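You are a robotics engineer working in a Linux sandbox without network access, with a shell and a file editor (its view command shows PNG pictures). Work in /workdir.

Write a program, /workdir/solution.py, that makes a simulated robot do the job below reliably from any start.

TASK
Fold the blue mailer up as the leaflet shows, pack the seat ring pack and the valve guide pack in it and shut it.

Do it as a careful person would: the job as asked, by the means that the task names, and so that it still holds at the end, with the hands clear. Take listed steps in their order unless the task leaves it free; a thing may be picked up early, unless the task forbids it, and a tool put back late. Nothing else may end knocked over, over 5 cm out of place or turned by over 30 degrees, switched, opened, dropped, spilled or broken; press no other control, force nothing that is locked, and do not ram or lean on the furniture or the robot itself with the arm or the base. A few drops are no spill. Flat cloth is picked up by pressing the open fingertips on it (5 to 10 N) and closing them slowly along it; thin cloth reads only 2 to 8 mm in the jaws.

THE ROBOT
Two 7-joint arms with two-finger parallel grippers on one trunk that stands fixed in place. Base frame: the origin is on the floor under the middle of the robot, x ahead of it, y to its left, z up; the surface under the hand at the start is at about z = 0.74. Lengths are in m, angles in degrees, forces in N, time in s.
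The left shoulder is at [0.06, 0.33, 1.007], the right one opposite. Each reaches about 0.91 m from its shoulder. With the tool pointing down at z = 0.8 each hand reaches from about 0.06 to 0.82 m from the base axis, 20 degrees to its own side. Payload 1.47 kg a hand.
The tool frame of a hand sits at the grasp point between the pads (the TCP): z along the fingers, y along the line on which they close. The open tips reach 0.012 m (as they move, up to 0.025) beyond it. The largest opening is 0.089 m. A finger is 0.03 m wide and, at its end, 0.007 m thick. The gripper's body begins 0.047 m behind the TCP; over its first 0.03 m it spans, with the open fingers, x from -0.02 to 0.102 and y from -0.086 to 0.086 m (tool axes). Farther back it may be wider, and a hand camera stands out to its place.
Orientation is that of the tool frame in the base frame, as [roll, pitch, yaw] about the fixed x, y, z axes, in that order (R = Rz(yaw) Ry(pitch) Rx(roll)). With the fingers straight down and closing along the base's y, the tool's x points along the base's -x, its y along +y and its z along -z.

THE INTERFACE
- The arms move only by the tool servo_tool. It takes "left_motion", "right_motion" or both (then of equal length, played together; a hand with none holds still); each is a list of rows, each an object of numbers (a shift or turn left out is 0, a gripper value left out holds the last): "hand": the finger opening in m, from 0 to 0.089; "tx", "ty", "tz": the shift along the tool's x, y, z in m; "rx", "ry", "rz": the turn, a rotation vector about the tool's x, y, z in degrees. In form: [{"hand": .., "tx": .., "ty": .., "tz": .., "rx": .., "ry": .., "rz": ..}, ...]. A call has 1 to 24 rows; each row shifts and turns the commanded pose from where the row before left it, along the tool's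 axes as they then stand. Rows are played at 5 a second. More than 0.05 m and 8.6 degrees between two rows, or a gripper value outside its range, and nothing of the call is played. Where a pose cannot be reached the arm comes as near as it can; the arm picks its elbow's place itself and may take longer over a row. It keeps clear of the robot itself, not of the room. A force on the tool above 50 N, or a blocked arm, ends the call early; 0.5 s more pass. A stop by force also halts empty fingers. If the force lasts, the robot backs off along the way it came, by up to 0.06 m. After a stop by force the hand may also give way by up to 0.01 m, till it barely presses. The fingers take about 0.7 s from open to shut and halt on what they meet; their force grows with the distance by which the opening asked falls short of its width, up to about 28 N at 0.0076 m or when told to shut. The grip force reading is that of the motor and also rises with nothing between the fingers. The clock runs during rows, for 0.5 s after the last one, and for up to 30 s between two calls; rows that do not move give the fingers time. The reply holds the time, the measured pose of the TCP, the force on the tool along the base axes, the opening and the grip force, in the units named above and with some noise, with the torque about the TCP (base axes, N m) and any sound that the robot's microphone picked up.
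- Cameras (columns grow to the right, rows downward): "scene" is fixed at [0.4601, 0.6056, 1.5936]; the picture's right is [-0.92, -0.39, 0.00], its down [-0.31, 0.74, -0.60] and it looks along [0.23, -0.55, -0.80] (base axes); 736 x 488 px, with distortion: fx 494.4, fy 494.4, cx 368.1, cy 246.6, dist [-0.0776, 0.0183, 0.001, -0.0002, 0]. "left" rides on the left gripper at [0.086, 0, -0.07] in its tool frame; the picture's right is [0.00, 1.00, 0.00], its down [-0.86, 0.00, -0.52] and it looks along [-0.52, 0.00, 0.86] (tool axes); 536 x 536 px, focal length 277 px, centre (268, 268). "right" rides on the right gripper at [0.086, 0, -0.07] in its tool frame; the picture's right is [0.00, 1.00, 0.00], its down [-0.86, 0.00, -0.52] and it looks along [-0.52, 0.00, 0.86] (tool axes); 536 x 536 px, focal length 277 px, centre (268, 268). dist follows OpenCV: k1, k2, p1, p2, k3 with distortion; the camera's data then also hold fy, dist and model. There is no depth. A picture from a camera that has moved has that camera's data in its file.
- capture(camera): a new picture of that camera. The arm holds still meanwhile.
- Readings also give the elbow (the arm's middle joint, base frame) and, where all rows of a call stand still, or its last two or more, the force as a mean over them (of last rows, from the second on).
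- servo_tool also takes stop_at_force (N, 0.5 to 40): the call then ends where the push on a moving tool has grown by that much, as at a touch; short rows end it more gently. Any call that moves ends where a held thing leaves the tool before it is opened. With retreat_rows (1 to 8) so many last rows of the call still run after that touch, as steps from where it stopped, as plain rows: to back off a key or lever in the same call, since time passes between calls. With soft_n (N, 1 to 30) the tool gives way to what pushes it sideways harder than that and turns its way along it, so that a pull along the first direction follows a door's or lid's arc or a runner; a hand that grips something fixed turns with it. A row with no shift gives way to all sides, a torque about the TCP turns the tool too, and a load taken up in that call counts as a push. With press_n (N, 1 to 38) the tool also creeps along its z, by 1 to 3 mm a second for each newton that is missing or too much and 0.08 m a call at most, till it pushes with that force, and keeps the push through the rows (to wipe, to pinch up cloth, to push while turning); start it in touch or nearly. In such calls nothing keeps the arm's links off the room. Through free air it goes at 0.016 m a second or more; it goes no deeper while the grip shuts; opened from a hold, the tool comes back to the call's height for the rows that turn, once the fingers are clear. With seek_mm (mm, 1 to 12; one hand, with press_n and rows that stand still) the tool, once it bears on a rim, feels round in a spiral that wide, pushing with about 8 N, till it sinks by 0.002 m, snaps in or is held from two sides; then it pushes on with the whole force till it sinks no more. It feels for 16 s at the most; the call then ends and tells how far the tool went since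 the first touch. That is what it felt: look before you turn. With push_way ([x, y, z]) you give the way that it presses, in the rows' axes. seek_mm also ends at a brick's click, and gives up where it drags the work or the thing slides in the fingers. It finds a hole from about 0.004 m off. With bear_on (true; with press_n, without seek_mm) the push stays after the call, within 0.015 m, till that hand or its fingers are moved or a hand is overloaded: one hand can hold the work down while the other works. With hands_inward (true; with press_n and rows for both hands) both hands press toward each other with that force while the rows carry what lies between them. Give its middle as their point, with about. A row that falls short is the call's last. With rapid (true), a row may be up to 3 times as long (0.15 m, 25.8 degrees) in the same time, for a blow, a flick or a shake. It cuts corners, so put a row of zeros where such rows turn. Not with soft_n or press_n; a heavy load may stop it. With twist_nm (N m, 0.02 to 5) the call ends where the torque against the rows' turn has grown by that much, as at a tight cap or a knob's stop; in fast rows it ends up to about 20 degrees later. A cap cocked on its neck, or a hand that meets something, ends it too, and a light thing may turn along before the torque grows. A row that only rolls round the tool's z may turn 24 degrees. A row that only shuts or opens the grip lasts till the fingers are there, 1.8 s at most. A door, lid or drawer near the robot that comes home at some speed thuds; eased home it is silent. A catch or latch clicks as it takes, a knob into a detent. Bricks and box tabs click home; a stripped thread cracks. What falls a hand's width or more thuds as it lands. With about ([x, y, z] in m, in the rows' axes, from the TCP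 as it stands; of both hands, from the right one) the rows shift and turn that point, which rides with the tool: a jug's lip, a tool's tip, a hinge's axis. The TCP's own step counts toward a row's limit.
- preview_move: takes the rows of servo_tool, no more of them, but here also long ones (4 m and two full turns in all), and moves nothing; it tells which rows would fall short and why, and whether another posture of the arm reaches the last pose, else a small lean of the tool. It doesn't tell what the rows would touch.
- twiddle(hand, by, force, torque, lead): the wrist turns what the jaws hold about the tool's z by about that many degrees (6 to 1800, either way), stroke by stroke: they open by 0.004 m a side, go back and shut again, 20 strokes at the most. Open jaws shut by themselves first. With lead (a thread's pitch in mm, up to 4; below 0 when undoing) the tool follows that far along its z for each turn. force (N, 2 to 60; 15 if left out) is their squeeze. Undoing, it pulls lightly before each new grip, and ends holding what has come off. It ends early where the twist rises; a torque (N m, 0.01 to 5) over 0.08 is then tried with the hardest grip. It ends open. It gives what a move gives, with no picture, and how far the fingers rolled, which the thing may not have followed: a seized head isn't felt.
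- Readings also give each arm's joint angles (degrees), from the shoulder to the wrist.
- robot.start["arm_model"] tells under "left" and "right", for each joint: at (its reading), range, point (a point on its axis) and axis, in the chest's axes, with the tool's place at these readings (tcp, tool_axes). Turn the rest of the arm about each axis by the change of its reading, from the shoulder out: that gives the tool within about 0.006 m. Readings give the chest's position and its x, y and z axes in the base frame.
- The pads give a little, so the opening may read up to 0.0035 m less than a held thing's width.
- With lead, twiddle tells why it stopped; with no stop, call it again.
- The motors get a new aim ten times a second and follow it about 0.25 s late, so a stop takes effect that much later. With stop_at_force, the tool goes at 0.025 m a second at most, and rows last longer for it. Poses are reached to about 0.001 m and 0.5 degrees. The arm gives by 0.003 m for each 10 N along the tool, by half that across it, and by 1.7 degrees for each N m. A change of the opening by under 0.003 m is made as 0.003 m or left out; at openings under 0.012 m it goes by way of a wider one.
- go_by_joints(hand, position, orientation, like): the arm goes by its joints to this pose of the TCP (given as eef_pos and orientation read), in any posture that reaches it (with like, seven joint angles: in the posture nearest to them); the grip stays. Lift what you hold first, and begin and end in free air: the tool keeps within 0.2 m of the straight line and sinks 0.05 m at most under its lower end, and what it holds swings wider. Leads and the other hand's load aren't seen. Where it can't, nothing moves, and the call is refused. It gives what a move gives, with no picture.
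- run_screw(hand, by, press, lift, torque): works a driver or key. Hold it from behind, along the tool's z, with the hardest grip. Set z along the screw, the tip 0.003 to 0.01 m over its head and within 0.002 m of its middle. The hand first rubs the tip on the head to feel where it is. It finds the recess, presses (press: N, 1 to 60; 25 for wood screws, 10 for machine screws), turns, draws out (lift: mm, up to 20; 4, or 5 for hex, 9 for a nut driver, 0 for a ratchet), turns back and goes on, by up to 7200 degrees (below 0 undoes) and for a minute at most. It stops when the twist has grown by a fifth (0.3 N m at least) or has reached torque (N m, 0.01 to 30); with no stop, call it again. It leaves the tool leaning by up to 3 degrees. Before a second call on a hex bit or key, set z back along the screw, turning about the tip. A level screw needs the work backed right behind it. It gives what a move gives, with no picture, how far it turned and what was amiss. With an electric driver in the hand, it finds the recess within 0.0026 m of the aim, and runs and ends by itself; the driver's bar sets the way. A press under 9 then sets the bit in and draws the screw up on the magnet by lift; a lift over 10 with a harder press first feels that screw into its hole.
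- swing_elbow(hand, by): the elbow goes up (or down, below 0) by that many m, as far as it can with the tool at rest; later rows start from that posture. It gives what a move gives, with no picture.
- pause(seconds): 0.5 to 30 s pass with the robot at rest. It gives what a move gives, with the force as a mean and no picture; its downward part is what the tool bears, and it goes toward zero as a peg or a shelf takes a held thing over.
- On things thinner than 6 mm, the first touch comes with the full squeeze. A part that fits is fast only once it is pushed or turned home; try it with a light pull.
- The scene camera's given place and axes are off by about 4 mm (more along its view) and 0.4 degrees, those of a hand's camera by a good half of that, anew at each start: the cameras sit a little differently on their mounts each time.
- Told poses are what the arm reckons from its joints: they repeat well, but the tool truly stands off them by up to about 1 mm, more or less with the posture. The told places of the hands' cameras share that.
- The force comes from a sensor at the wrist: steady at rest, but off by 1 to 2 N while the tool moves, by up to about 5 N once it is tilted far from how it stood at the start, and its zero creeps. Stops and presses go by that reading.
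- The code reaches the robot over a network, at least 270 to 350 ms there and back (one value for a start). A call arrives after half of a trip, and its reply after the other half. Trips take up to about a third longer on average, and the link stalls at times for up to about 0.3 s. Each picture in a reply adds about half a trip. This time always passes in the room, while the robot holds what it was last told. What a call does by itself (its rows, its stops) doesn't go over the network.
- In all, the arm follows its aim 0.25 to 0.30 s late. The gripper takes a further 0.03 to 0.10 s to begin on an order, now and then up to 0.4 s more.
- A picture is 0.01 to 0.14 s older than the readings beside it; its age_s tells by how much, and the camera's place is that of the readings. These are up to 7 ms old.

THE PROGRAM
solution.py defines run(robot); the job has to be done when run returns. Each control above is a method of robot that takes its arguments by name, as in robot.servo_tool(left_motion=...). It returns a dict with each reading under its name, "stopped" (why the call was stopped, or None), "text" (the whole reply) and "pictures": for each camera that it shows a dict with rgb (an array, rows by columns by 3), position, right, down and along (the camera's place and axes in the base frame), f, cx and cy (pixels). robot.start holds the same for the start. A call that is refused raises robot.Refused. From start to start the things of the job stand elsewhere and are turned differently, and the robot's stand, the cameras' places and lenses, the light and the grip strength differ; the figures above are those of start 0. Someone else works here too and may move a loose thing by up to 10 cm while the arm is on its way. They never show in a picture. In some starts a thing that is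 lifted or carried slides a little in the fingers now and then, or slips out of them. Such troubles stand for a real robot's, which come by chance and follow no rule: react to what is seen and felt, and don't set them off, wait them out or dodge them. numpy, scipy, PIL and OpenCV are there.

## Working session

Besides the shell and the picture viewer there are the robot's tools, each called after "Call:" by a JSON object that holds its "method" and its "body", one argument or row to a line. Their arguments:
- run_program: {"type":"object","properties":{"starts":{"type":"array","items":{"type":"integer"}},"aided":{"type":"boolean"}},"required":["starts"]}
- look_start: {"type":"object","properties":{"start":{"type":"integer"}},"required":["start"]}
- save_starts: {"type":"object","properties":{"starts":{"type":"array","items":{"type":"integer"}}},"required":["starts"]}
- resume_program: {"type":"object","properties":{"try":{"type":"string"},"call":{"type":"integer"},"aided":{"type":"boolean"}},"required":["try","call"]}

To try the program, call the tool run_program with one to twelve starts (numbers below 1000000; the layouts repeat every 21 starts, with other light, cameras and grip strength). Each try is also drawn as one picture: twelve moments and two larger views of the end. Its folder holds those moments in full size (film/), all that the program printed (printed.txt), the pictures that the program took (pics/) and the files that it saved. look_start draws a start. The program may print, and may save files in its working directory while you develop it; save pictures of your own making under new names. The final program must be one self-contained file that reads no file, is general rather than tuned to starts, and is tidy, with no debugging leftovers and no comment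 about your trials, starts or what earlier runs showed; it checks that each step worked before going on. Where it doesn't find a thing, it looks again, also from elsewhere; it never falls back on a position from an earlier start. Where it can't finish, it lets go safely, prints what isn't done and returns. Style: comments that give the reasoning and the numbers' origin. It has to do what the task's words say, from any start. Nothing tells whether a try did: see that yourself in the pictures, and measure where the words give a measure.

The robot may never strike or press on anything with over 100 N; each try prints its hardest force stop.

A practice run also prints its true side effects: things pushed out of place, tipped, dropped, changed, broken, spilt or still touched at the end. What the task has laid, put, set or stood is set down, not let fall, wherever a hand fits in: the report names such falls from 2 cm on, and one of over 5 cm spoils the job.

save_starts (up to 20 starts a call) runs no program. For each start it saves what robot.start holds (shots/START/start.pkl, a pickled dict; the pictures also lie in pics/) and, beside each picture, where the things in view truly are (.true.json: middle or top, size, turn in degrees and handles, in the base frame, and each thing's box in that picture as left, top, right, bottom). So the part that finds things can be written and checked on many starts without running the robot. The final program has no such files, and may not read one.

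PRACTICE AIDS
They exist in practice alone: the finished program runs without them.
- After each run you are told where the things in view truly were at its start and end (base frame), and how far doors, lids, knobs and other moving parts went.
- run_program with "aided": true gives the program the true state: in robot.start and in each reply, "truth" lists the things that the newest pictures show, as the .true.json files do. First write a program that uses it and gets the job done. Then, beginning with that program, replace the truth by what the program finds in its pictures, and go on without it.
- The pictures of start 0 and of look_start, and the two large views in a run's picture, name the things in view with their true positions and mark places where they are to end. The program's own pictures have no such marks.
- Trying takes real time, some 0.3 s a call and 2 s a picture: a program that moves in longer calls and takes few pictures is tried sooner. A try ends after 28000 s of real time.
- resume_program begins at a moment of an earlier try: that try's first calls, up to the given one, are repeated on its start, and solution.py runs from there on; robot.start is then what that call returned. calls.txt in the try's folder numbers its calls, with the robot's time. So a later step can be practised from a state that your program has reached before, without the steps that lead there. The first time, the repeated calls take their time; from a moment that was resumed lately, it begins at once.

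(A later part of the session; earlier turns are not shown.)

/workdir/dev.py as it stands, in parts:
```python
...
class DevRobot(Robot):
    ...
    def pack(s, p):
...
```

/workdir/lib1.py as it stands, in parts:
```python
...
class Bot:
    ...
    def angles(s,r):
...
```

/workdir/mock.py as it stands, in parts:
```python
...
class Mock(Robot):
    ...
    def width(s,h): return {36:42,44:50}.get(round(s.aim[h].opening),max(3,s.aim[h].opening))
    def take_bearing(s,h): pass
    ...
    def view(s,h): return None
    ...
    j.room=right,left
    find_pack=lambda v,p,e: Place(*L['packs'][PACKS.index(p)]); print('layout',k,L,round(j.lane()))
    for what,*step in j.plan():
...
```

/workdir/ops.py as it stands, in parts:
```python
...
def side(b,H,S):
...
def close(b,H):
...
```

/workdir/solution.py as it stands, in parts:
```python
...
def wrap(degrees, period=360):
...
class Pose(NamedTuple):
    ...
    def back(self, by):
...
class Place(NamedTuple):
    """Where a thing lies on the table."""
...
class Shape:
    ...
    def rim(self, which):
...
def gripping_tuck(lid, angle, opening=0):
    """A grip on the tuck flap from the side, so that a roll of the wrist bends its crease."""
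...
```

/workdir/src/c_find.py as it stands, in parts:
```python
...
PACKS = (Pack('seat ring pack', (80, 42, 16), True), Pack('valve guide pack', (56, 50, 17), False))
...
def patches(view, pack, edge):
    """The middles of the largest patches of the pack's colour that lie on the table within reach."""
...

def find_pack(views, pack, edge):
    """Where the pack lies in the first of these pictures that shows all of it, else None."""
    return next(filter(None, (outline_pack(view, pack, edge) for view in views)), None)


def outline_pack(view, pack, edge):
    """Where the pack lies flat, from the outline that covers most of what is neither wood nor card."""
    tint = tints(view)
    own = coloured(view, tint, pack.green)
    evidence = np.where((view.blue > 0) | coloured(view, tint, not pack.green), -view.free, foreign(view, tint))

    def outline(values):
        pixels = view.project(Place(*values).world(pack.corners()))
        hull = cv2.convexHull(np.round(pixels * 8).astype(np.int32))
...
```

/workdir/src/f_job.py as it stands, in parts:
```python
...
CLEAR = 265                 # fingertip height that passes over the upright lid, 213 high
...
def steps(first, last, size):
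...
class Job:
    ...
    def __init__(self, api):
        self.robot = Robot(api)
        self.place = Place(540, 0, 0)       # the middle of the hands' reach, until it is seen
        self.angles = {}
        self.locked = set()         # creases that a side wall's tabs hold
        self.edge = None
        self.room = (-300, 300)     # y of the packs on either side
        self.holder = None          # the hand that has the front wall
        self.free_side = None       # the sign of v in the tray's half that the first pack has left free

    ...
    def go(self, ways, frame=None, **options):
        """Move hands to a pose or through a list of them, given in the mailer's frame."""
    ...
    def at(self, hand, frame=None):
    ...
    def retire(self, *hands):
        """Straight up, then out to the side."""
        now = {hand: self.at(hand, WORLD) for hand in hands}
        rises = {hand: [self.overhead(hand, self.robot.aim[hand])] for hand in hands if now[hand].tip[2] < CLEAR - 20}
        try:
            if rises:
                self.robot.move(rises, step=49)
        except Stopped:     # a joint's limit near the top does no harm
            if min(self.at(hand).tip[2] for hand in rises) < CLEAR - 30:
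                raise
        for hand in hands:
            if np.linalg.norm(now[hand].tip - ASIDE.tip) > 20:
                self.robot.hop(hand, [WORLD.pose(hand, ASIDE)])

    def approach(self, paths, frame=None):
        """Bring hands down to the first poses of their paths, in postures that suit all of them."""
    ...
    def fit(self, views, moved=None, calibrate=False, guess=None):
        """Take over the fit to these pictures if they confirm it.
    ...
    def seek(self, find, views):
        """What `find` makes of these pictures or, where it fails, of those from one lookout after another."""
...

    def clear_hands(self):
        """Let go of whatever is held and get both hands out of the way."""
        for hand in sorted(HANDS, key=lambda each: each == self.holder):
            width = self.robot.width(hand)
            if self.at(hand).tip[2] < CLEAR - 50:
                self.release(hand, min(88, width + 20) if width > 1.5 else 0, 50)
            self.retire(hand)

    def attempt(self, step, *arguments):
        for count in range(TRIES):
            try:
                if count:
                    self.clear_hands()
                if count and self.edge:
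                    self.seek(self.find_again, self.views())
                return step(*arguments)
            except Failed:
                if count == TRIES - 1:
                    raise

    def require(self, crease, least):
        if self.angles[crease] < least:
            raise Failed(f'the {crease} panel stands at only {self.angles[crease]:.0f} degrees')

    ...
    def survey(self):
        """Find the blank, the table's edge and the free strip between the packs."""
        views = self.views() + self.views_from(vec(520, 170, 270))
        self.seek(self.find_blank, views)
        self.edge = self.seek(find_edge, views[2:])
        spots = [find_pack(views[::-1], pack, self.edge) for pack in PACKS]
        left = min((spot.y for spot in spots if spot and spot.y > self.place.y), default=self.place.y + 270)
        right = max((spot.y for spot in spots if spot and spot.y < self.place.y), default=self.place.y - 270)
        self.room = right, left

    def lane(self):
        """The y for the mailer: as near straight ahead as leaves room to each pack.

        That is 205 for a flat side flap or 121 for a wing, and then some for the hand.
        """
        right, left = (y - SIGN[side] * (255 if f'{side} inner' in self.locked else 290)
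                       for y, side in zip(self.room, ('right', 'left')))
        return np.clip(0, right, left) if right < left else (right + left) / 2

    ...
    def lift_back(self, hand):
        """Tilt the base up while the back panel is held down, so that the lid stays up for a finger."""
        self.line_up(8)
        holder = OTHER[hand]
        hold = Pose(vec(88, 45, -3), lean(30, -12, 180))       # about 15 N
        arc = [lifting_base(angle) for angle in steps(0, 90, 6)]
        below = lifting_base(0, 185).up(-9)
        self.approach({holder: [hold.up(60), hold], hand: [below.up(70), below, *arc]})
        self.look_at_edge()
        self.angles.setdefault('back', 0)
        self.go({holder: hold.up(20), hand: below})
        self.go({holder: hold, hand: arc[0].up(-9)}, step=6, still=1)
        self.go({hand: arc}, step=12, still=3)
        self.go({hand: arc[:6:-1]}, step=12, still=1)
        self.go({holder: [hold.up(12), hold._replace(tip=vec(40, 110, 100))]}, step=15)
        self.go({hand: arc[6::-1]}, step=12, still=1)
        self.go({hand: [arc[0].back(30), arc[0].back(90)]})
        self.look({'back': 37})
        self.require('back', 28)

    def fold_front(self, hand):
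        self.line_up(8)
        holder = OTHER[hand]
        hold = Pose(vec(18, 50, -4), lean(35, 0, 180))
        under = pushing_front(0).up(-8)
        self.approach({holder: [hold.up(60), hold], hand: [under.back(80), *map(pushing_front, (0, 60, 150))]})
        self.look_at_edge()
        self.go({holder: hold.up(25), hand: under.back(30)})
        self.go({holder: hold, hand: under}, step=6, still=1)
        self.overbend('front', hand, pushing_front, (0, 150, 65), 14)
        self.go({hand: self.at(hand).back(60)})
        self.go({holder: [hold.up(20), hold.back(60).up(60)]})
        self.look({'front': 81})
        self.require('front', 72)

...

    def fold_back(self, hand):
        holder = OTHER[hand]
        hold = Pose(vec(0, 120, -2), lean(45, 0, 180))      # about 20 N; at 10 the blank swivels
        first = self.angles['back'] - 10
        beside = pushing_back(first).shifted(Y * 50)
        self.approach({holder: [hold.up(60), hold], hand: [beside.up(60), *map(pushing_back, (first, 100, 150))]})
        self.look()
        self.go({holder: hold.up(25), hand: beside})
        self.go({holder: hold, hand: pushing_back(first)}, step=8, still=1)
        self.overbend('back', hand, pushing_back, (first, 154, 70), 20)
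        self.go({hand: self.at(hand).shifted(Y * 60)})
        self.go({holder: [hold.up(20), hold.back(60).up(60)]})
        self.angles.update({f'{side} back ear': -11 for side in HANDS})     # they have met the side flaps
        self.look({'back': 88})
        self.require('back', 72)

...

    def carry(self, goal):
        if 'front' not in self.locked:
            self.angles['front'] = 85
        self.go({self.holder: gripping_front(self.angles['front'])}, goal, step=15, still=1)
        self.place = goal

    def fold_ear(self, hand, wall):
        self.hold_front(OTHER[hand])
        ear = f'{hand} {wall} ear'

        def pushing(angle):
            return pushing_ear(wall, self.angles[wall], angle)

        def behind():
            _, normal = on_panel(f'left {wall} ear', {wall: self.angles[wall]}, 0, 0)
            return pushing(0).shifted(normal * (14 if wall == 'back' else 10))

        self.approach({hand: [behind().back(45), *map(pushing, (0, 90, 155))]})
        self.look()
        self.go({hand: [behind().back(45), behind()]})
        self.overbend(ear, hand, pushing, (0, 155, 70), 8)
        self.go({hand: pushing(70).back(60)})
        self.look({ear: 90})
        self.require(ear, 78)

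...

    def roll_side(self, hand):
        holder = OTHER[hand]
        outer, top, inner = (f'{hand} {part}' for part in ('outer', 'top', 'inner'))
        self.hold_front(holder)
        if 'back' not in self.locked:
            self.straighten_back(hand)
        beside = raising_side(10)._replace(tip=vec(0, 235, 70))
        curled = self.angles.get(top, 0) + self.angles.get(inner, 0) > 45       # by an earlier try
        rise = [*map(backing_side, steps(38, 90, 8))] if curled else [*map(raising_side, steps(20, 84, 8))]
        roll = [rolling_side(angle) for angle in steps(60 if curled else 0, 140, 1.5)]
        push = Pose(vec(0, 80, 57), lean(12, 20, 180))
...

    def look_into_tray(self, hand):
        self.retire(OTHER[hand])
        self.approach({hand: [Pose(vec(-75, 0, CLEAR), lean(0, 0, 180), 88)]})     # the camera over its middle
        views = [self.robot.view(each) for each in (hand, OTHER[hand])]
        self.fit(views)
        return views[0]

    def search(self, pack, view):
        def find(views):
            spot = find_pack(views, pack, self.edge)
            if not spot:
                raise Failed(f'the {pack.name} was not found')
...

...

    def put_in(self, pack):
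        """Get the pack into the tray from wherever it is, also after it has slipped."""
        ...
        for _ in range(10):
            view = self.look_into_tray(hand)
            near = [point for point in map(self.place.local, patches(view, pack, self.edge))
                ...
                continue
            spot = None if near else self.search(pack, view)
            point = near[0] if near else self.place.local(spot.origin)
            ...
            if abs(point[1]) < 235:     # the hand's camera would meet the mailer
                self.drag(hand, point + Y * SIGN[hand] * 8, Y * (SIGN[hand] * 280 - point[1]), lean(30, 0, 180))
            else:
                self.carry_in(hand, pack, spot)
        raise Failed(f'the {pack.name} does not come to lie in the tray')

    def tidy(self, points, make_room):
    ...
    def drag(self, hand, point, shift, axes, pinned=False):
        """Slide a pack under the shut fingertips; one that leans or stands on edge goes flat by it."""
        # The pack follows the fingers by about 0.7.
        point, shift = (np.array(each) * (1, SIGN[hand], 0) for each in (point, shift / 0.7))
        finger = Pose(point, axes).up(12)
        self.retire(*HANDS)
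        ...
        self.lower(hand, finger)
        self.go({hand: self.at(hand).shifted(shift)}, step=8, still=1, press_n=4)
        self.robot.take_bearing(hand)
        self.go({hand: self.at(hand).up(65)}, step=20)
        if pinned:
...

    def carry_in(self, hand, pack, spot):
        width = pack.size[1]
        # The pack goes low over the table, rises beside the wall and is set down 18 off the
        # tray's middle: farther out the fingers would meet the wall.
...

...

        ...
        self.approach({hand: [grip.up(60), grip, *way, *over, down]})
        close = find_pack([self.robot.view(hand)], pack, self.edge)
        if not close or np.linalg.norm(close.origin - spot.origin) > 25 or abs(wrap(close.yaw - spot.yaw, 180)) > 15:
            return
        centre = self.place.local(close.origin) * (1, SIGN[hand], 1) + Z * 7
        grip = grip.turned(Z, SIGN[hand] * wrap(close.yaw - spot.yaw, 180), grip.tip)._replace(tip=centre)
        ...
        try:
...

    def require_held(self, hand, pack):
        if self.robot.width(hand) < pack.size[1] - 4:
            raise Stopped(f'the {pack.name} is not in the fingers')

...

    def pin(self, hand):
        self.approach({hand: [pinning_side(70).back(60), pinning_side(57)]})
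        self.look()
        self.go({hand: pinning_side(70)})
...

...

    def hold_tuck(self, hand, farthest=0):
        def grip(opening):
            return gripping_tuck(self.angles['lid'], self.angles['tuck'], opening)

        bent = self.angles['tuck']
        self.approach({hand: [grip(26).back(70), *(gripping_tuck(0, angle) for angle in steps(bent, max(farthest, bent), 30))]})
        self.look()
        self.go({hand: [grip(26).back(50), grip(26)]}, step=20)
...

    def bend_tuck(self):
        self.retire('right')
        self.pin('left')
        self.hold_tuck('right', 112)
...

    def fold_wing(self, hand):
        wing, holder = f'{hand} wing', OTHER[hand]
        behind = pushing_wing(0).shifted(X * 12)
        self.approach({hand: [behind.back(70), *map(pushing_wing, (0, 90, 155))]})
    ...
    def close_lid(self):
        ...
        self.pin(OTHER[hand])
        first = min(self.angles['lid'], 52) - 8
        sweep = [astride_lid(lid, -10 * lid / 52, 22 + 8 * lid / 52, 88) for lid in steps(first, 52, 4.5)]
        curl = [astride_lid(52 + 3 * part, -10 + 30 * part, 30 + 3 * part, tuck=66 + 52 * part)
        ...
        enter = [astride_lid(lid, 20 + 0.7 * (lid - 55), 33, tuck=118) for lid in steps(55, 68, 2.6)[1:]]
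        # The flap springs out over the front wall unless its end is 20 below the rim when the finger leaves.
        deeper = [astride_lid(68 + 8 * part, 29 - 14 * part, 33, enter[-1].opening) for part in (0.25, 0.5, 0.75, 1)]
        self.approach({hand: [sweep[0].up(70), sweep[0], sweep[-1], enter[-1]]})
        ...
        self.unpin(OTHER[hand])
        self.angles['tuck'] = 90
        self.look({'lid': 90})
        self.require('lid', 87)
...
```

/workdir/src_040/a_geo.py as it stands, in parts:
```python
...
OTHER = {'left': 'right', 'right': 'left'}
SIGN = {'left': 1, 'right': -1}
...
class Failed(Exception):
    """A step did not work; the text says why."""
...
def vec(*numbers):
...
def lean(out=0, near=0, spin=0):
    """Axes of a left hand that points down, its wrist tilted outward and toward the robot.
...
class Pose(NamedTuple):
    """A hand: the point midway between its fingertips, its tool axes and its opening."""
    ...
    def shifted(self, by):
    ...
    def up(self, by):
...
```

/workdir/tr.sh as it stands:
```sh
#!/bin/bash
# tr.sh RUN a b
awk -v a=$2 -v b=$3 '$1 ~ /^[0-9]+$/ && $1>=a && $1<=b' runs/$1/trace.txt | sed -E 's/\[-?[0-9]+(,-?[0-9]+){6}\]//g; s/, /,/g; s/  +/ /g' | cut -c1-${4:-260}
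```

Call:
{"method": "resume_program", "body": {
  "try": "040_start21",
  "call": 243,
  "aided": true
}}

```text
start 21: the program ran to its end; ended at 1278 s after 296 calls; force stops 0; side effects: seat pack was dropped, not set down; seat ring pack was let fall 7 cm into its place; picture: runs/043_start21/film.png
truly, at the start (base frame, m): blue mailer middle [0.588, 0.089, 0.741], turned -86.0 degrees; seat ring pack middle [0.588, 0.367, 0.748], turned -5.0 degrees; blue mailer inside top [0.592, 0.089, 0.743], turned -86.0 degrees; valve guide pack middle [0.574, -0.251, 0.748], turned -126.0 degrees; blue mailer right front ear middle [0.515, -0.02, 0.741], turned to -0.0 degrees (shut 90.0, open 0.0); blue mailer right inner wall middle [0.6, -0.088, 0.741], turned to 0.0 degrees (shut 90.0, open 0.0); blue mailer right wall top middle [0.598, -0.056, 0.741], turned to 0.0 degrees (shut 90.0, open 0.0); blue mailer right outer wall middle [0.595, -0.024, 0.741], turned to -0.0 degrees (shut 90.0, open 0.0); blue mailer left front ear middle [0.501, 0.186, 0.741], turned to -0.0 degrees (shut 90.0, open 0.0); blue mailer front wall middle [0.507, 0.083, 0.741], turned to 0.0 degrees (shut 90.0, open 0.0); blue mailer left inner wall middle [0.576, 0.265, 0.741], turned to 0.0 degrees (shut 90.0, open 0.0); blue mailer left wall top middle [0.578, 0.233, 0.741], turned to 0.0 degrees (shut 90.0, open 0.0); blue mailer right back ear middle [0.675, -0.009, 0.741], turned to 0.0 degrees (shut 90.0, open 0.0); blue mailer left outer wall middle [0.58, 0.201, 0.741], turned to -0.0 degrees (shut 90.0, open 0.0); blue mailer back wall middle [0.669, 0.094, 0.741], turned to -0.0 degrees (shut 90.0, open 0.0); blue mailer left back ear middle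 [0.661, 0.197, 0.741], turned to 0.0 degrees (shut 90.0, open 0.0)
truly, at the end (base frame, m): blue mailer middle [0.549, 0.003, 0.741], turned -90.0 degrees; seat ring pack middle [0.546, 0.105, 0.761], turned 0.0 degrees; blue mailer inside top [0.553, 0.003, 0.743], turned -90.0 degrees; valve guide pack middle [0.574, -0.251, 0.748], turned -126.0 degrees; blue mailer left lid wing middle [0.602, 0.096, 0.851], turned to 0.5 degrees (shut 90.0, open 0.0); blue mailer right lid wing middle [0.603, -0.09, 0.851], turned to 1.3 degrees (shut 90.0, open 0.0); blue mailer left wall top middle [0.549, 0.083, 0.8], turned to 81.8 degrees (shut 90.0, open 0.0); blue mailer left outer wall middle [0.549, 0.087, 0.771], turned to 89.6 degrees (shut 90.0, open 0.0); blue mailer left back ear middle [0.579, 0.083, 0.769], turned to 89.5 degrees (shut 90.0, open 0.0); blue mailer left front ear middle [0.519, 0.083, 0.769], turned to 89.4 degrees (shut 90.0, open 0.0); blue mailer left inner wall middle [0.549, 0.079, 0.772], turned to 97.4 degrees (shut 90.0, open 0.0); blue mailer right wall top middle [0.55, -0.077, 0.8], turned to 81.6 degrees (shut 90.0, open 0.0); blue mailer tuck flap middle [0.603, 0.003, 0.927], turned to -0.0 degrees (shut 90.0, open 0.0); blue mailer right outer wall middle [0.55, -0.081, 0.771], turned to 89.6 degrees (shut 90.0, open 0.0); blue mailer right inner wall middle [0.55, -0.073, 0.772], turned to 97.6 degrees (shut 90.0, open 0.0); blue mailer right back ear middle [0.58, -0.077, 0.769], turned to 89.5 degrees (shut 90.0, open 0.0)
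truly, parts that move: blue mailer right front ear turns from 90 (shut) to 0 (open) degrees: -0 at the start, -5.8 to 155.4 on the way, 89.5 at the end; blue mailer right inner wall turns from 90 (shut) to 0 (open) degrees: 0 at the start, 0 to 100.2 on the way, 97.6 at the end; blue mailer right wall top turns from 90 (shut) to 0 (open) degrees: 0 at the start, 0 to 98.2 on the way, 81.6 at the end; blue mailer right outer wall turns from 90 (shut) to 0 (open) degrees: -0 at the start, -0 to 90.5 on the way, 89.6 at the end; blue mailer left front ear turns from 90 (shut) to 0 (open) degrees: -0 at the start, -5.8 to 155.4 on the way, 89.4 at the end; blue mailer front wall turns from 90 (shut) to 0 (open) degrees: 0 at the start, 0 to 137.6 on the way, 89.1 at the end; blue mailer left inner wall turns from 90 (shut) to 0 (open) degrees: 0 at the start, 0 to 103.7 on the way, 97.4 at the end; blue mailer left wall top turns from 90 (shut) to 0 (open) degrees: 0 at the start, 0 to 98.6 on the way, 81.8 at the end
Not done, from packing the seat ring pack on: the seat ring pack does not come to lie in the tray.
```

```bash
cd /workdir; grep -v " fit " runs/043_start21/log.txt | cut -c1-170 | head -14; ./tr.sh 043_start21 268 305 210 | grep -v "retire\|approach"; python3 - <<'E'
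import cv2,glob,numpy as np,json
fs=[f for f in sorted(glob.glob('/workdir/runs/043_start21/pics/*.png'))][-8:]
print([f[-13:] for f in fs])
cv2.imwrite('/workdir/pics/a.png',np.hstack([cv2.resize(cv2.imread(f),(400,400)) for f in fs[-3:]]))
E
```

```text
STEP 11 packing the seat ring pack call 243 t590
  FAILED: the seat ring pack was not found
  carry_in 259 left [37.4, 363.7] 174.0 true S [37.0, 364.0, 8.0] -5/0 V [25.0, -254.0, 8.0] -126/0
  INJECTED DROP [-2.5, 103.8, 85.0]
  FAILED: dropped
  drag 280 left [-3.2, 121.3, 16.0] [0.0, 166.7, 0.0] true S [-12.0, 112.0, 22.0] -167/54 V [24.0, -254.0, 8.0] -126/0
  drag 293 left [-5.5, 115.1, 16.0] [0.0, 172.9, 0.0] true S [-11.0, 115.0, 8.0] -177/0 V [24.0, -254.0, 8.0] -126/0
  FAILED: the seat ring pack was not found
  carry_in 312 left [-7.6, 357.8] 181.5 true S [-8.0, 357.0, 8.0] -179/0 V [24.0, -254.0, 8.0] -126/0
  INJECTED DROP [-1.5, 84.0, 85.0]
  FAILED: dropped
  drag 333 left [-0.7, 119.0, 16.0] [0.0, 169.0, 0.0] true S [-5.0, 103.0, 21.0] 1/90 V [24.0, -254.0, 8.0] -126/0
  drag 346 left [-0.9, 118.8, 16.0] [0.0, 169.2, 0.0] true S [-4.0, 103.0, 21.0] 1/90 V [24.0, -254.0, 8.0] -126/0
  drag 359 left [-0.7, 118.8, 16.0] [0.0, 169.2, 0.0] true S [-4.0, 103.0, 21.0] 1/90 V [24.0, -254.0, 8.0] -126/0
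268 t637 carry_in L [35.5,364.1,23.5] w42.0 [-0.3,-0.1,-0.8] B [-0.8,0.7] 0/0 S [36.0,364.0,26.0] -6/0 V [25.0,-254.0,8.0] -126/0
269 t642 carry_in L [-60.2,255.2,25.0] w42.0 [-0.1,0.2,-0.7] B [-0.8,0.7] 0/0 S [-62.0,254.0,28.0] -160/0 V [25.0,-254.0,8.0] -126/0
270 t645 carry_in L [-2.5,104.7,85.5] w42.0 [0.1,0.3,-0.9] B [-0.8,0.7] 0/0 S [-3.0,105.0,88.0] -173/0 V [25.0,-254.0,8.0] -126/0
271 t647 carry_in L [-3.9,104.5,90.6] w69.9 [-0.0,0.4,-0.3] B [-0.8,-0.3] 0/0 S [-12.0,112.0,22.0] -167/54 V [25.0,-254.0,8.0] -126/0
272 t648 carry_in L [-2.6,104.6,84.6] w29.9 [0.0,0.0,-0.2] B [-0.8,-0.3] 0/0 S [-12.0,112.0,22.0] -167/54 V [25.0,-254.0,8.0] -126/0
273 t650 carry_in L [-2.9,104.6,86.3] w47.3 [0.1,0.3,0.0] B [-0.8,-0.3] 0/0 S [-12.0,112.0,22.0] -167/54 V [25.0,-254.0,8.0] -126/0
274 t652 carry_in L [-3.4,104.2,151.2] w47.3 [-0.3,0.5,-0.6] B [-0.8,-0.3] 0/0 S [-12.0,112.0,22.0] -167/54 V [25.0,-254.0,8.0] -126/0
284 t674 drag L [-4.4,122.5,18.7] w0.0 [0.5,0.1,1.1] B [-0.9,-0.1] -0/0 S [-12.0,109.0,8.0] -178/0 V [24.0,-254.0,8.0] -126/0
285 t680 drag L [-1.0,289.6,2.4] w0.0 [-0.6,-12.3,19.8] B [-0.9,-0.1] -0/0 S [-11.0,115.0,8.0] -177/0 V [24.0,-254.0,8.0] -126/0
286 t682 drag L [-1.0,339.4,2.5] w0.0 [-0.2,-11.0,18.2] B [-0.9,-0.1] -0/0 S [-11.0,115.0,8.0] -177/0 V [24.0,-254.0,8.0] -126/0
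287 t684 drag L [-3.6,345.1,58.1] w0.0 [0.1,-0.2,0.0] B [-0.9,-0.1] -0/0 S [-11.0,115.0,8.0] -177/0 V [24.0,-254.0,8.0] -126/0
297 t706 drag L [-4.5,115.2,18.6] w0.0 [0.4,-0.4,0.7] B [-1.0,0.1] -0/0 S [-11.0,115.0,8.0] -178/0 V [24.0,-254.0,8.0] -126/0
298 t712 drag L [-2.0,301.4,18.6] w0.0 [-0.0,-1.6,14.1] B [-1.0,0.1] -0/0 S [-8.0,299.0,8.0] -179/0 V [24.0,-254.0,8.0] -126/0
299 t715 drag L [-1.9,359.4,18.5] w0.0 [2.2,-0.3,11.0] B [-1.0,0.1] -0/0 S [-7.0,357.0,8.0] -179/0 V [24.0,-254.0,8.0] -126/0
300 t717 drag L [-5.0,357.5,75.7] w0.0 [-0.0,-0.1,0.2] B [-1.0,0.1] -0/0 S [-8.0,357.0,8.0] -179/0 V [24.0,-254.0,8.0] -126/0
['/550_left.png', '551_right.png', '/563_left.png', '564_right.png', '/577_left.png', '578_right.png', '/590_left.png', '591_right.png']
```

View /workdir/pics/a.png

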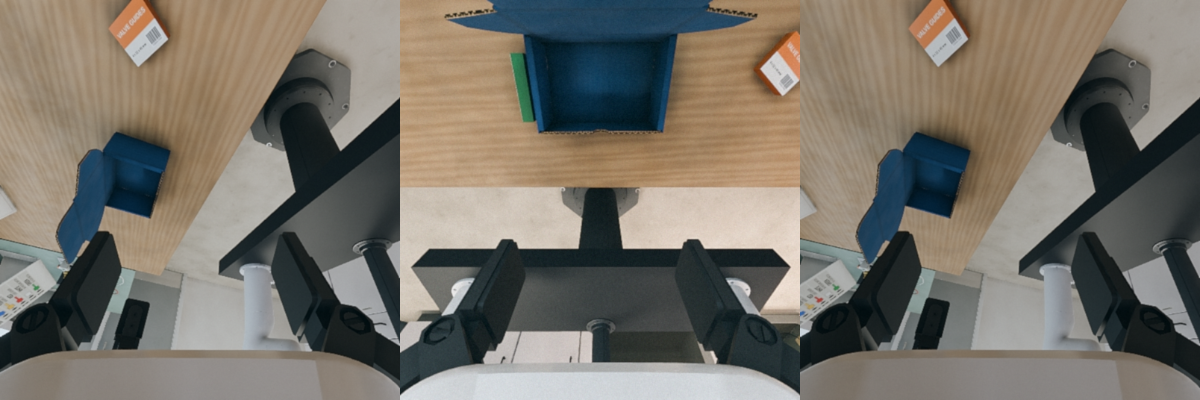

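```bash
cd /workdir; python3 - <<'E'
p='src/f_job.py'; s=open(p).read()
def rep(a,b):
    global s
    assert s.count(a)==1,a
    s=s.replace(a,b)
def between(a,b,new):
    global s
    i=s.index(a); j=s.index(b,i); s=s[:i]+new+s[j:]
between("    def look_into_tray","    def search",'''    def look_down(self, hand, point):
        """A picture from right above this point of the mailer's frame, where heights mislead least."""
        self.retire(OTHER[hand])
        self.approach({hand: [Pose(vec(point[0] - 75, point[1] * SIGN[hand], CLEAR), lean(0, 0, 180), 88)]})
        views = [self.robot.view(each) for each in (hand, OTHER[hand])]
        self.fit(views)
        return views[0]

''')
rep("view = self.look_into_tray(hand)","view = self.look_down(hand, (0, 0))")
rep('''                self.drag(hand, point + Y * SIGN[hand] * 8, Y * (SIGN[hand] * 280 - point[1]), lean(30, 0, 180))
            else:
                self.carry_in(hand, pack, spot)
        raise Failed(f'the {pack.name} does not come to lie in the tray')
''','''                self.pull_clear(hand, pack, point)
            else:
                self.carry_in(hand, pack, spot)
        raise Failed(f'the {pack.name} does not come to lie in the tray')

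    def pull_clear(self, hand, pack, point):
        """Drag a pack out to the side. The leaning fingers touch it 6 beyond their middle."""
        seen = map(self.place.local, patches(self.look_down(hand, point), pack, self.edge))
        point = min(seen, key=lambda each: np.linalg.norm(each - point), default=point)
        self.drag(hand, point - Y * SIGN[hand] * 5, Y * (SIGN[hand] * 290 - point[1]), lean(30, 0, 180))
''')
rep('''        # The pack follows the fingers by about 0.7.
        point, shift = (np.array(each) * (1, SIGN[hand], 0) for each in (point, shift / 0.7))
''','''        # The arm's give takes up the first 4.
        point, shift = (each * (1, SIGN[hand], 0) for each in (point, shift * (1 + 4 / np.linalg.norm(shift))))
''')
rep('''        self.go({hand: self.at(hand).shifted(shift)}, step=8, still=1, press_n=4)
        self.robot.take_bearing(hand)
''','''        pressed = self.at(hand).up(-3)      # about 7 N
        self.go({hand: [pressed, pressed.shifted(shift)]}, step=8, still=1)
''')
open(p,'w').write(s)
E
sed -i 's/look_into_tray/look_down/g' mock.py dev.py; python3 mk.py from=040_start21:11 stop=13 drops=1.5,1.35,1.62,1.5,1.6 tries=2
```

```text
/workdir/runs/040_start21/state_11.pkl call 243
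```

Call:
{"method": "resume_program", "body": {
  "try": "040_start21",
  "call": 243,
  "aided": true
}}

```text
start 21: the program ran to its end; ended at 1059 s after 231 calls; force stops 0; side effects: seat pack was dropped, not set down; guide pack was dropped, not set down; seat ring pack was let fall 7 cm into its place; valve guide pack was let fall 8 cm into its place; picture: runs/044_start21/film.png
truly, at the start (base frame, m): blue mailer middle [0.588, 0.089, 0.741], turned -86.0 degrees; seat ring pack middle [0.588, 0.367, 0.748], turned -5.0 degrees; blue mailer inside top [0.592, 0.089, 0.743], turned -86.0 degrees; valve guide pack middle [0.574, -0.251, 0.748], turned -126.0 degrees; blue mailer right front ear middle [0.515, -0.02, 0.741], turned to -0.0 degrees (shut 90.0, open 0.0); blue mailer right inner wall middle [0.6, -0.088, 0.741], turned to 0.0 degrees (shut 90.0, open 0.0); blue mailer right wall top middle [0.598, -0.056, 0.741], turned to 0.0 degrees (shut 90.0, open 0.0); blue mailer right outer wall middle [0.595, -0.024, 0.741], turned to -0.0 degrees (shut 90.0, open 0.0); blue mailer left front ear middle [0.501, 0.186, 0.741], turned to -0.0 degrees (shut 90.0, open 0.0); blue mailer front wall middle [0.507, 0.083, 0.741], turned to 0.0 degrees (shut 90.0, open 0.0); blue mailer left inner wall middle [0.576, 0.265, 0.741], turned to 0.0 degrees (shut 90.0, open 0.0); blue mailer left wall top middle [0.578, 0.233, 0.741], turned to 0.0 degrees (shut 90.0, open 0.0); blue mailer right back ear middle [0.675, -0.009, 0.741], turned to 0.0 degrees (shut 90.0, open 0.0); blue mailer left outer wall middle [0.58, 0.201, 0.741], turned to -0.0 degrees (shut 90.0, open 0.0); blue mailer back wall middle [0.669, 0.094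, 0.741], turned to -0.0 degrees (shut 90.0, open 0.0); blue mailer left back ear middle [0.661, 0.197, 0.741], turned to 0.0 degrees (shut 90.0, open 0.0)
truly, at the end (base frame, m): blue mailer middle [0.549, 0.004, 0.741], turned -90.0 degrees; seat ring pack middle [0.554, 0.046, 0.751], turned -179.0 degrees; blue mailer inside top [0.553, 0.004, 0.743], turned -90.0 degrees; valve guide pack middle [0.551, -0.022, 0.751], turned 178.0 degrees; blue mailer tuck flap middle [0.603, 0.004, 0.927], turned to -0.0 degrees (shut 90.0, open 0.0); blue mailer lid middle [0.603, 0.004, 0.85], turned to 0.6 degrees (shut 90.0, open 0.0); blue mailer right lid wing middle [0.602, -0.089, 0.851], turned to 1.3 degrees (shut 90.0, open 0.0); blue mailer left lid wing middle [0.602, 0.097, 0.851], turned to 0.5 degrees (shut 90.0, open 0.0); blue mailer right wall top middle [0.55, -0.076, 0.8], turned to 82.3 degrees (shut 90.0, open 0.0); blue mailer left wall top middle [0.549, 0.084, 0.8], turned to 81.8 degrees (shut 90.0, open 0.0); blue mailer front wall middle [0.496, 0.004, 0.77], turned to 89.2 degrees (shut 90.0, open 0.0); blue mailer right front ear middle [0.52, -0.076, 0.769], turned to 89.5 degrees (shut 90.0, open 0.0); blue mailer right inner wall middle [0.55, -0.072, 0.772], turned to 96.9 degrees (shut 90.0, open 0.0); blue mailer left inner wall middle [0.549, 0.08, 0.772], turned to 97.5 degrees (shut 90.0, open 0.0); blue mailer right outer wall middle [0.55, -0.08, 0.771], turned to 89.6 degrees (shut 90.0, open 0.0); blue mailer left outer wall middle [0.549, 0.087, 0.771], turned to 89.6 degrees (shut 90.0, open 0.0)
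truly, parts that move: blue mailer right front ear turns from 90 (shut) to 0 (open) degrees: -0 at the start, -0 to 89.5 on the way, 89.5 at the end; blue mailer right inner wall turns from 90 (shut) to 0 (open) degrees: 0 at the start, 0 to 97.6 on the way, 96.9 at the end; blue mailer right wall top turns from 90 (shut) to 0 (open) degrees: 0 at the start, 0 to 82.3 on the way, 82.3 at the end; blue mailer right outer wall turns from 90 (shut) to 0 (open) degrees: -0 at the start, -0 to 89.6 on the way, 89.6 at the end; blue mailer left front ear turns from 90 (shut) to 0 (open) degrees: -0 at the start, -0 to 89.5 on the way, 89.5 at the end; blue mailer front wall turns from 90 (shut) to 0 (open) degrees: 0 at the start, 0 to 89.2 on the way, 89.2 at the end; blue mailer left inner wall turns from 90 (shut) to 0 (open) degrees: 0 at the start, 0 to 97.5 on the way, 97.5 at the end; blue mailer left wall top turns from 90 (shut) to 0 (open) degrees: 0 at the start, 0 to 81.8 on the way, 81.8 at the end
```

```bash
cd /workdir; grep -v " fit \|not found\|FAILED: dropped" runs/044_start21/log.txt | sed -E 's/, /,/g; s/\.0\b//g' | cut -c1-150; grep " drag " runs/044_start21/trace.txt | grep -v "^#" | sed -E 's/\[-?[0-9]+(,-?[0-9]+){6}\]//g; s/, /,/g; s/ B .*//' | head -12
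```

```text
STEP 11 packing the seat ring pack call 243 t590
  carry_in 259 left [36.8,364.3] 174 true S [37,364,8] -5/0 V [25,-254,8] -126/0
  INJECTED DROP [-1.5,84,85]
  drag 285 left [-7.6,122,16] [0,163,0] true S [-10,128,8] 178/180 V [25,-254,8] -126/0
  carry_in 303 left [-10.1,293.3] 177.8 true S [-10,294,8] 178/180 V [25,-254,8] -126/0
  INJECTED DROP [-2.5,103.8,85]
  drag 329 left [-4.8,104.2,16] [0,180.8,0] true S [-7,111,21] 6/90 V [24,-254,8] -126/0
  drag 347 left [-4.1,143.7,16] [0,141.3,0] true S [-7,139,8] 5/0 V [25,-253,8] -126/0
  carry_in 365 left [-6.3,279.9] 185.2 true S [-6,281,8] 5/0 V [25,-254,8] -126/0
  INJECTED DROP [-0.6,68.2,85]
  tidy 386 [-39,5.9] [42.8,52.4] true S [2,29,11] -177/180 V [25,-254,8] -126/0
  tidy 398 [-36.4,19.2] [44.5,63.7] true S [4,42,11] -179/180 V [25,-254,8] -126/0
STEP 12 packing the valve guide pack call 398 t906
  carry_in 409 right [24.3,-252.2] 54 true S [4,42,11] -179/180 V [25,-254,8] -126/0
  INJECTED DROP [-1.5,84,85]
  drag 435 right [-16.2,-136,17] [-0,-149,-0] true S [4,41,11] -179/180 V [-19,-142,8] -1/180
  carry_in 453 right [-16.1,-292.5] 178.5 true S [4,42,11] -179/180 V [-17,-292,8] -1/180
  INJECTED DROP [-0.8,70.8,85]
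  tidy 474 [-35.5,-54.1] [44.7,64.3] true S [4,42,11] -179/180 V [1,-26,11] 178/0
END 474 t1058
289 t683 drag L [-7.1,122.5,18.6] w0.0 [-0.0,0.3,0.9] 
290 t688 drag L [-6.5,287.6,18.5] w0.0 [0.3,-2.6,5.0] 
291 t690 drag L [-8.0,289.0,80.7] w0.0 [0.1,0.1,0.0] 
333 t771 drag L [-5.4,103.9,44.5] w0.0 [0.2,-0.1,0.9] 
334 t777 drag L [-5.6,282.5,42.4] w0.0 [-0.0,-0.5,0.0] 
335 t778 drag L [-5.6,290.1,42.4] w0.0 [0.1,-0.5,0.0] 
336 t780 drag L [-5.2,290.7,107.0] w0.0 [-0.3,-0.2,-0.1] 
351 t808 drag L [-2.9,144.0,18.5] w0.0 [-0.0,0.3,0.7] 
352 t813 drag L [-2.0,285.8,18.6] w0.0 [-0.4,-3.2,6.0] 
353 t815 drag L [-3.4,288.5,80.8] w0.0 [-0.4,-0.3,0.2] 
439 t990 drag R [-15.8,-136.2,19.4] w0.0 [-0.3,-1.1,1.2] 
440 t995 drag R [-15.1,-286.5,19.4] w0.0 [-1.1,2.3,5.8] 
```

```bash
cd /workdir; python3 - <<'E'
def edit(p,pairs):
    s=open(p).read()
    for a,b in pairs:
        assert s.count(a)==1,a
        s=s.replace(a,b)
    open(p,'w').write(s)
s=open('src/f_job.py').read()
old_survey=s[s.index("        spots = [find_pack(views[::-1]"):s.index("    def lane(")]
old_search=s[s.index("    def search(self, pack, view):"):s.index("    def put_in")]
edit('src/f_job.py',[
(old_survey,'''        beside = [self.find_pack(pack, views[::-1]).y for pack in PACKS]
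        self.room = (max((y for y in beside if y < self.place.y), default=-np.inf),
                     min((y for y in beside if y >= self.place.y), default=np.inf))

'''),
(old_search,''),
('''    def clear_hands(self):''','''    def find_pack(self, pack, views):
        def find(views):
            for view in views:
                spot = outline_pack(view, pack, self.edge)
                if spot:
                    return spot
            raise Failed(f'the {pack.name} was not found')

        return self.seek(find, views)

    def clear_hands(self):'''),
("self.search(pack, view)","self.find_pack(pack, [view])"),
("close = find_pack([self.robot.view(hand)], pack, self.edge)","close = outline_pack(self.robot.view(hand), pack, self.edge)"),
("        self.room = (-300, 300)     # y of the packs on either side\n","        self.room = None            # y of the nearest pack on the right and on the left\n"),
("        self.place = Place(540, 0, 0)       # the middle of the hands' reach, until it is seen\n        self.angles = {}\n",
 "        self.place = Place(540, 0, 0)       # the search begins in the middle of the hands' reach\n        self.angles = {}            # of the creases that no longer lie flat\n"),
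("        self.edge = None\n","        self.edge = None            # the table's near edge\n"),
("# about 20 N; at 10 the blank swivels","# about 20 N, as the push at the lid's side would swivel it"),
("# about 15 N\n","# 6 into the card gives about 15 N\n"),
('''    def attempt(self, step, *arguments):
''','''    def attempt(self, step, *arguments):
        """Run a step; after a failure, let go, see how things stand and run it again."""
'''),
('''    def require(self, crease, least):
''','''    def require(self, crease, least):
        """`least` is about 10 under the angle at which the crease should come to rest."""
'''),
('''    def fold_front(self, hand):
''','''    def fold_front(self, hand):
        """Take the overhanging panel up from below while the other hand holds the base down."""
'''),
('''    def fold_back(self, hand):
''','''    def fold_back(self, hand):
        """Slip a finger behind the raised lid from the side and take the back wall over with it."""
'''),
('''    def carry(self, goal):
''','''    def carry(self, goal):
        """Slide the mailer over the table by its front wall."""
'''),
('''    def fold_ear(self, hand, wall):
''','''    def fold_ear(self, hand, wall):
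        """Swing an ear in from behind while the other hand holds the front wall."""
'''),
('''    def roll_side(self, hand):
''','''    def roll_side(self, hand):
        """Raise the outer wall, curl the rest of the flap over it and squeeze the two together."""
'''),
('''    def carry_in(self, hand, pack, spot):
''','''    def carry_in(self, hand, pack, spot):
        """One trip with the pack, gripped across its width. Where it lies afterward is for the caller to see."""
'''),
('''    def pin(self, hand):
''','''    def pin(self, hand):
        """Hold the mailer down by the top of a side wall."""
'''),
('''    def hold_tuck(self, hand, farthest=0):
''','''    def hold_tuck(self, hand, farthest=0):
        """Grip the tuck flap in a posture from which the wrist can bend it to `farthest`."""
'''),
('''    def bend_tuck(self):
''','''    def bend_tuck(self):
        """Set the tuck flap's crease, so that one finger can curl it in later."""
'''),
('''    def fold_wing(self, hand):
''','''    def fold_wing(self, hand):
        """Swing a wing in until it stays square to the lid, which the other hand holds by the tuck flap."""
'''),
('''        self.approach({hand: [grip(26).back(70), *(gripping_tuck(0, angle) for angle in steps(bent, max(farthest, bent), 30))]})
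''','''        arc = [gripping_tuck(0, angle) for angle in steps(bent, max(farthest, bent), 30)]
        self.approach({hand: [grip(26).back(70), *arc]})
'''),
('''        if not close or np.linalg.norm(close.origin - spot.origin) > 25 or abs(wrap(close.yaw - spot.yaw, 180)) > 15:
            return
''','''        if not close or np.linalg.norm(close.origin - spot.origin) > 25 or abs(wrap(close.yaw - spot.yaw, 180)) > 15:
            return      # it has been moved meanwhile
'''),
('''        except Stopped:
            pass
        if self.robot.width(hand) > width - 4:
''','''        except Stopped:
            pass        # what is still in the fingers is set down where the hand is
        if self.robot.width(hand) > width - 4:
'''),
('''    def require_held(self, hand, pack):
''','''    def require_held(self, hand, pack):
        """The opening may read 3.5 under a held thing's width; empty, it goes to the 6 under that were asked."""
'''),
('''        self.angles['tuck'] = 90
''','''        self.angles['tuck'] = 90    # only a flap that is inside the front wall keeps the lid down
'''),
('''        first = min(self.angles['lid'], 52) - 8
''','''        # At 52 the flap's end is still above the front wall; curled to 118 it passes 12 inside of it.
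        first = min(self.angles['lid'], 52) - 8
'''),
("        # The flap springs out over the front wall unless its end is 20 below the rim when the finger leaves.\n","        # The finger may leave the springy flap once the lid is at 76, with the flap's end 20 below the rim.\n"),
])
s=open('src/c_find.py').read()
edit('src/c_find.py',[(s[s.index("def find_pack(views"):s.index("def outline_pack")],'')])
edit('mock.py',[("find_pack=lambda","outline_pack=lambda")])
E
python3 mk.py final; awk 'length>120 {print FILENAME":"FNR": "length}' src/*.py; grep -n "truth\|open(\|pickle\|trial\|debug\|start [0-9]\|print(" solution.py; wc solution.py; sed -n 40,46p mock.py | cut -c1-200
```

```text
1535:            print(f'Not done, from {what} on: {failure}.')
1540:        print(f'The hands are not clear: {failure}.')
 1540  9111 74653 solution.py
    def drag(s,hand,point,shift,axes,**k):
        super().drag(hand,point,shift,axes,**k); print('   drag',point.round(),shift.round()); p=min(range(2),key=lambda i:np.hypot(*(s.place.world(point)[:2]-L['packs'][i][:2]))); L['packs'][p]=tuple
    def survey(s): s.views_from(vec(520, 170, 270))
    def tidy(s,points,make_room):
        r=super().tidy(points,make_room)
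        if r: L['packs'][0]=(s.place.x+2,s.place.y+42,0)
        return r
```

```bash
cd /workdir; ls; wc -l solution.py; cat mk.py | head -120
```

```text
__pycache__
ba.pkl
chk.py
dev.py
flat.pkl
geo.py
lay.py
laydata.py
lg.py
lib0.py
lib1.py
lib2.py
mk.py
mk.sh
mock.py
ops.py
ortho.py
ov.py
pics
prof.py
runs
sh.sh
shots
solution.py
src
src_036
src_039
src_040
start0
t1.py
t2.py
t3.py
t4.py
t5.py
t6.py
tr.sh
v0.py
v1.py
v10.py
v11.py
v12.py
v13.py
v14.py
v15.py
v16.py
v17.py
v18.py
v19.py
v2.py
v20.py
v3.py
v4.py
v5.py
v6.py
v7.py
v8.py
v9.py
1540 solution.py
"usage: mk.py [final] [truth=1] [stop=N] [tries=N] [from=RUN:STEP]"
import sys,glob,pickle,base64,py_compile
A=dict(a.split('=') if '=' in a else (a,1) for a in sys.argv[1:])
s=''.join(open(f).read() for f in sorted(glob.glob('/workdir/src/*.py')))
if 'final' not in A:
    state='None'
    if 'from' in A:
        r,i=A['from'].split(':'); f=glob.glob(f'/workdir/runs/{r}*/state_{int(i):02d}.pkl')[0]; b=open(f,'rb').read()
        state='pickle.loads(base64.b64decode(%r))'%base64.b64encode(b); print(f,'call',pickle.loads(b)['n'])
    s+=open('/workdir/dev.py').read()+f"\nUSE_TRUTH={A.get('truth',0)}\nSTOP={A.get('stop',99)}\nTRIES={A.get('tries',3)}\nFAULTS={A.get('faults',0)}\nSEED={A.get('seed',0)}\nSTATE={state}\nDROPS=[{A.get('drops','')}]\n"
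open('/workdir/solution.py','w').write(s); py_compile.compile('/workdir/solution.py',doraise=True)
```

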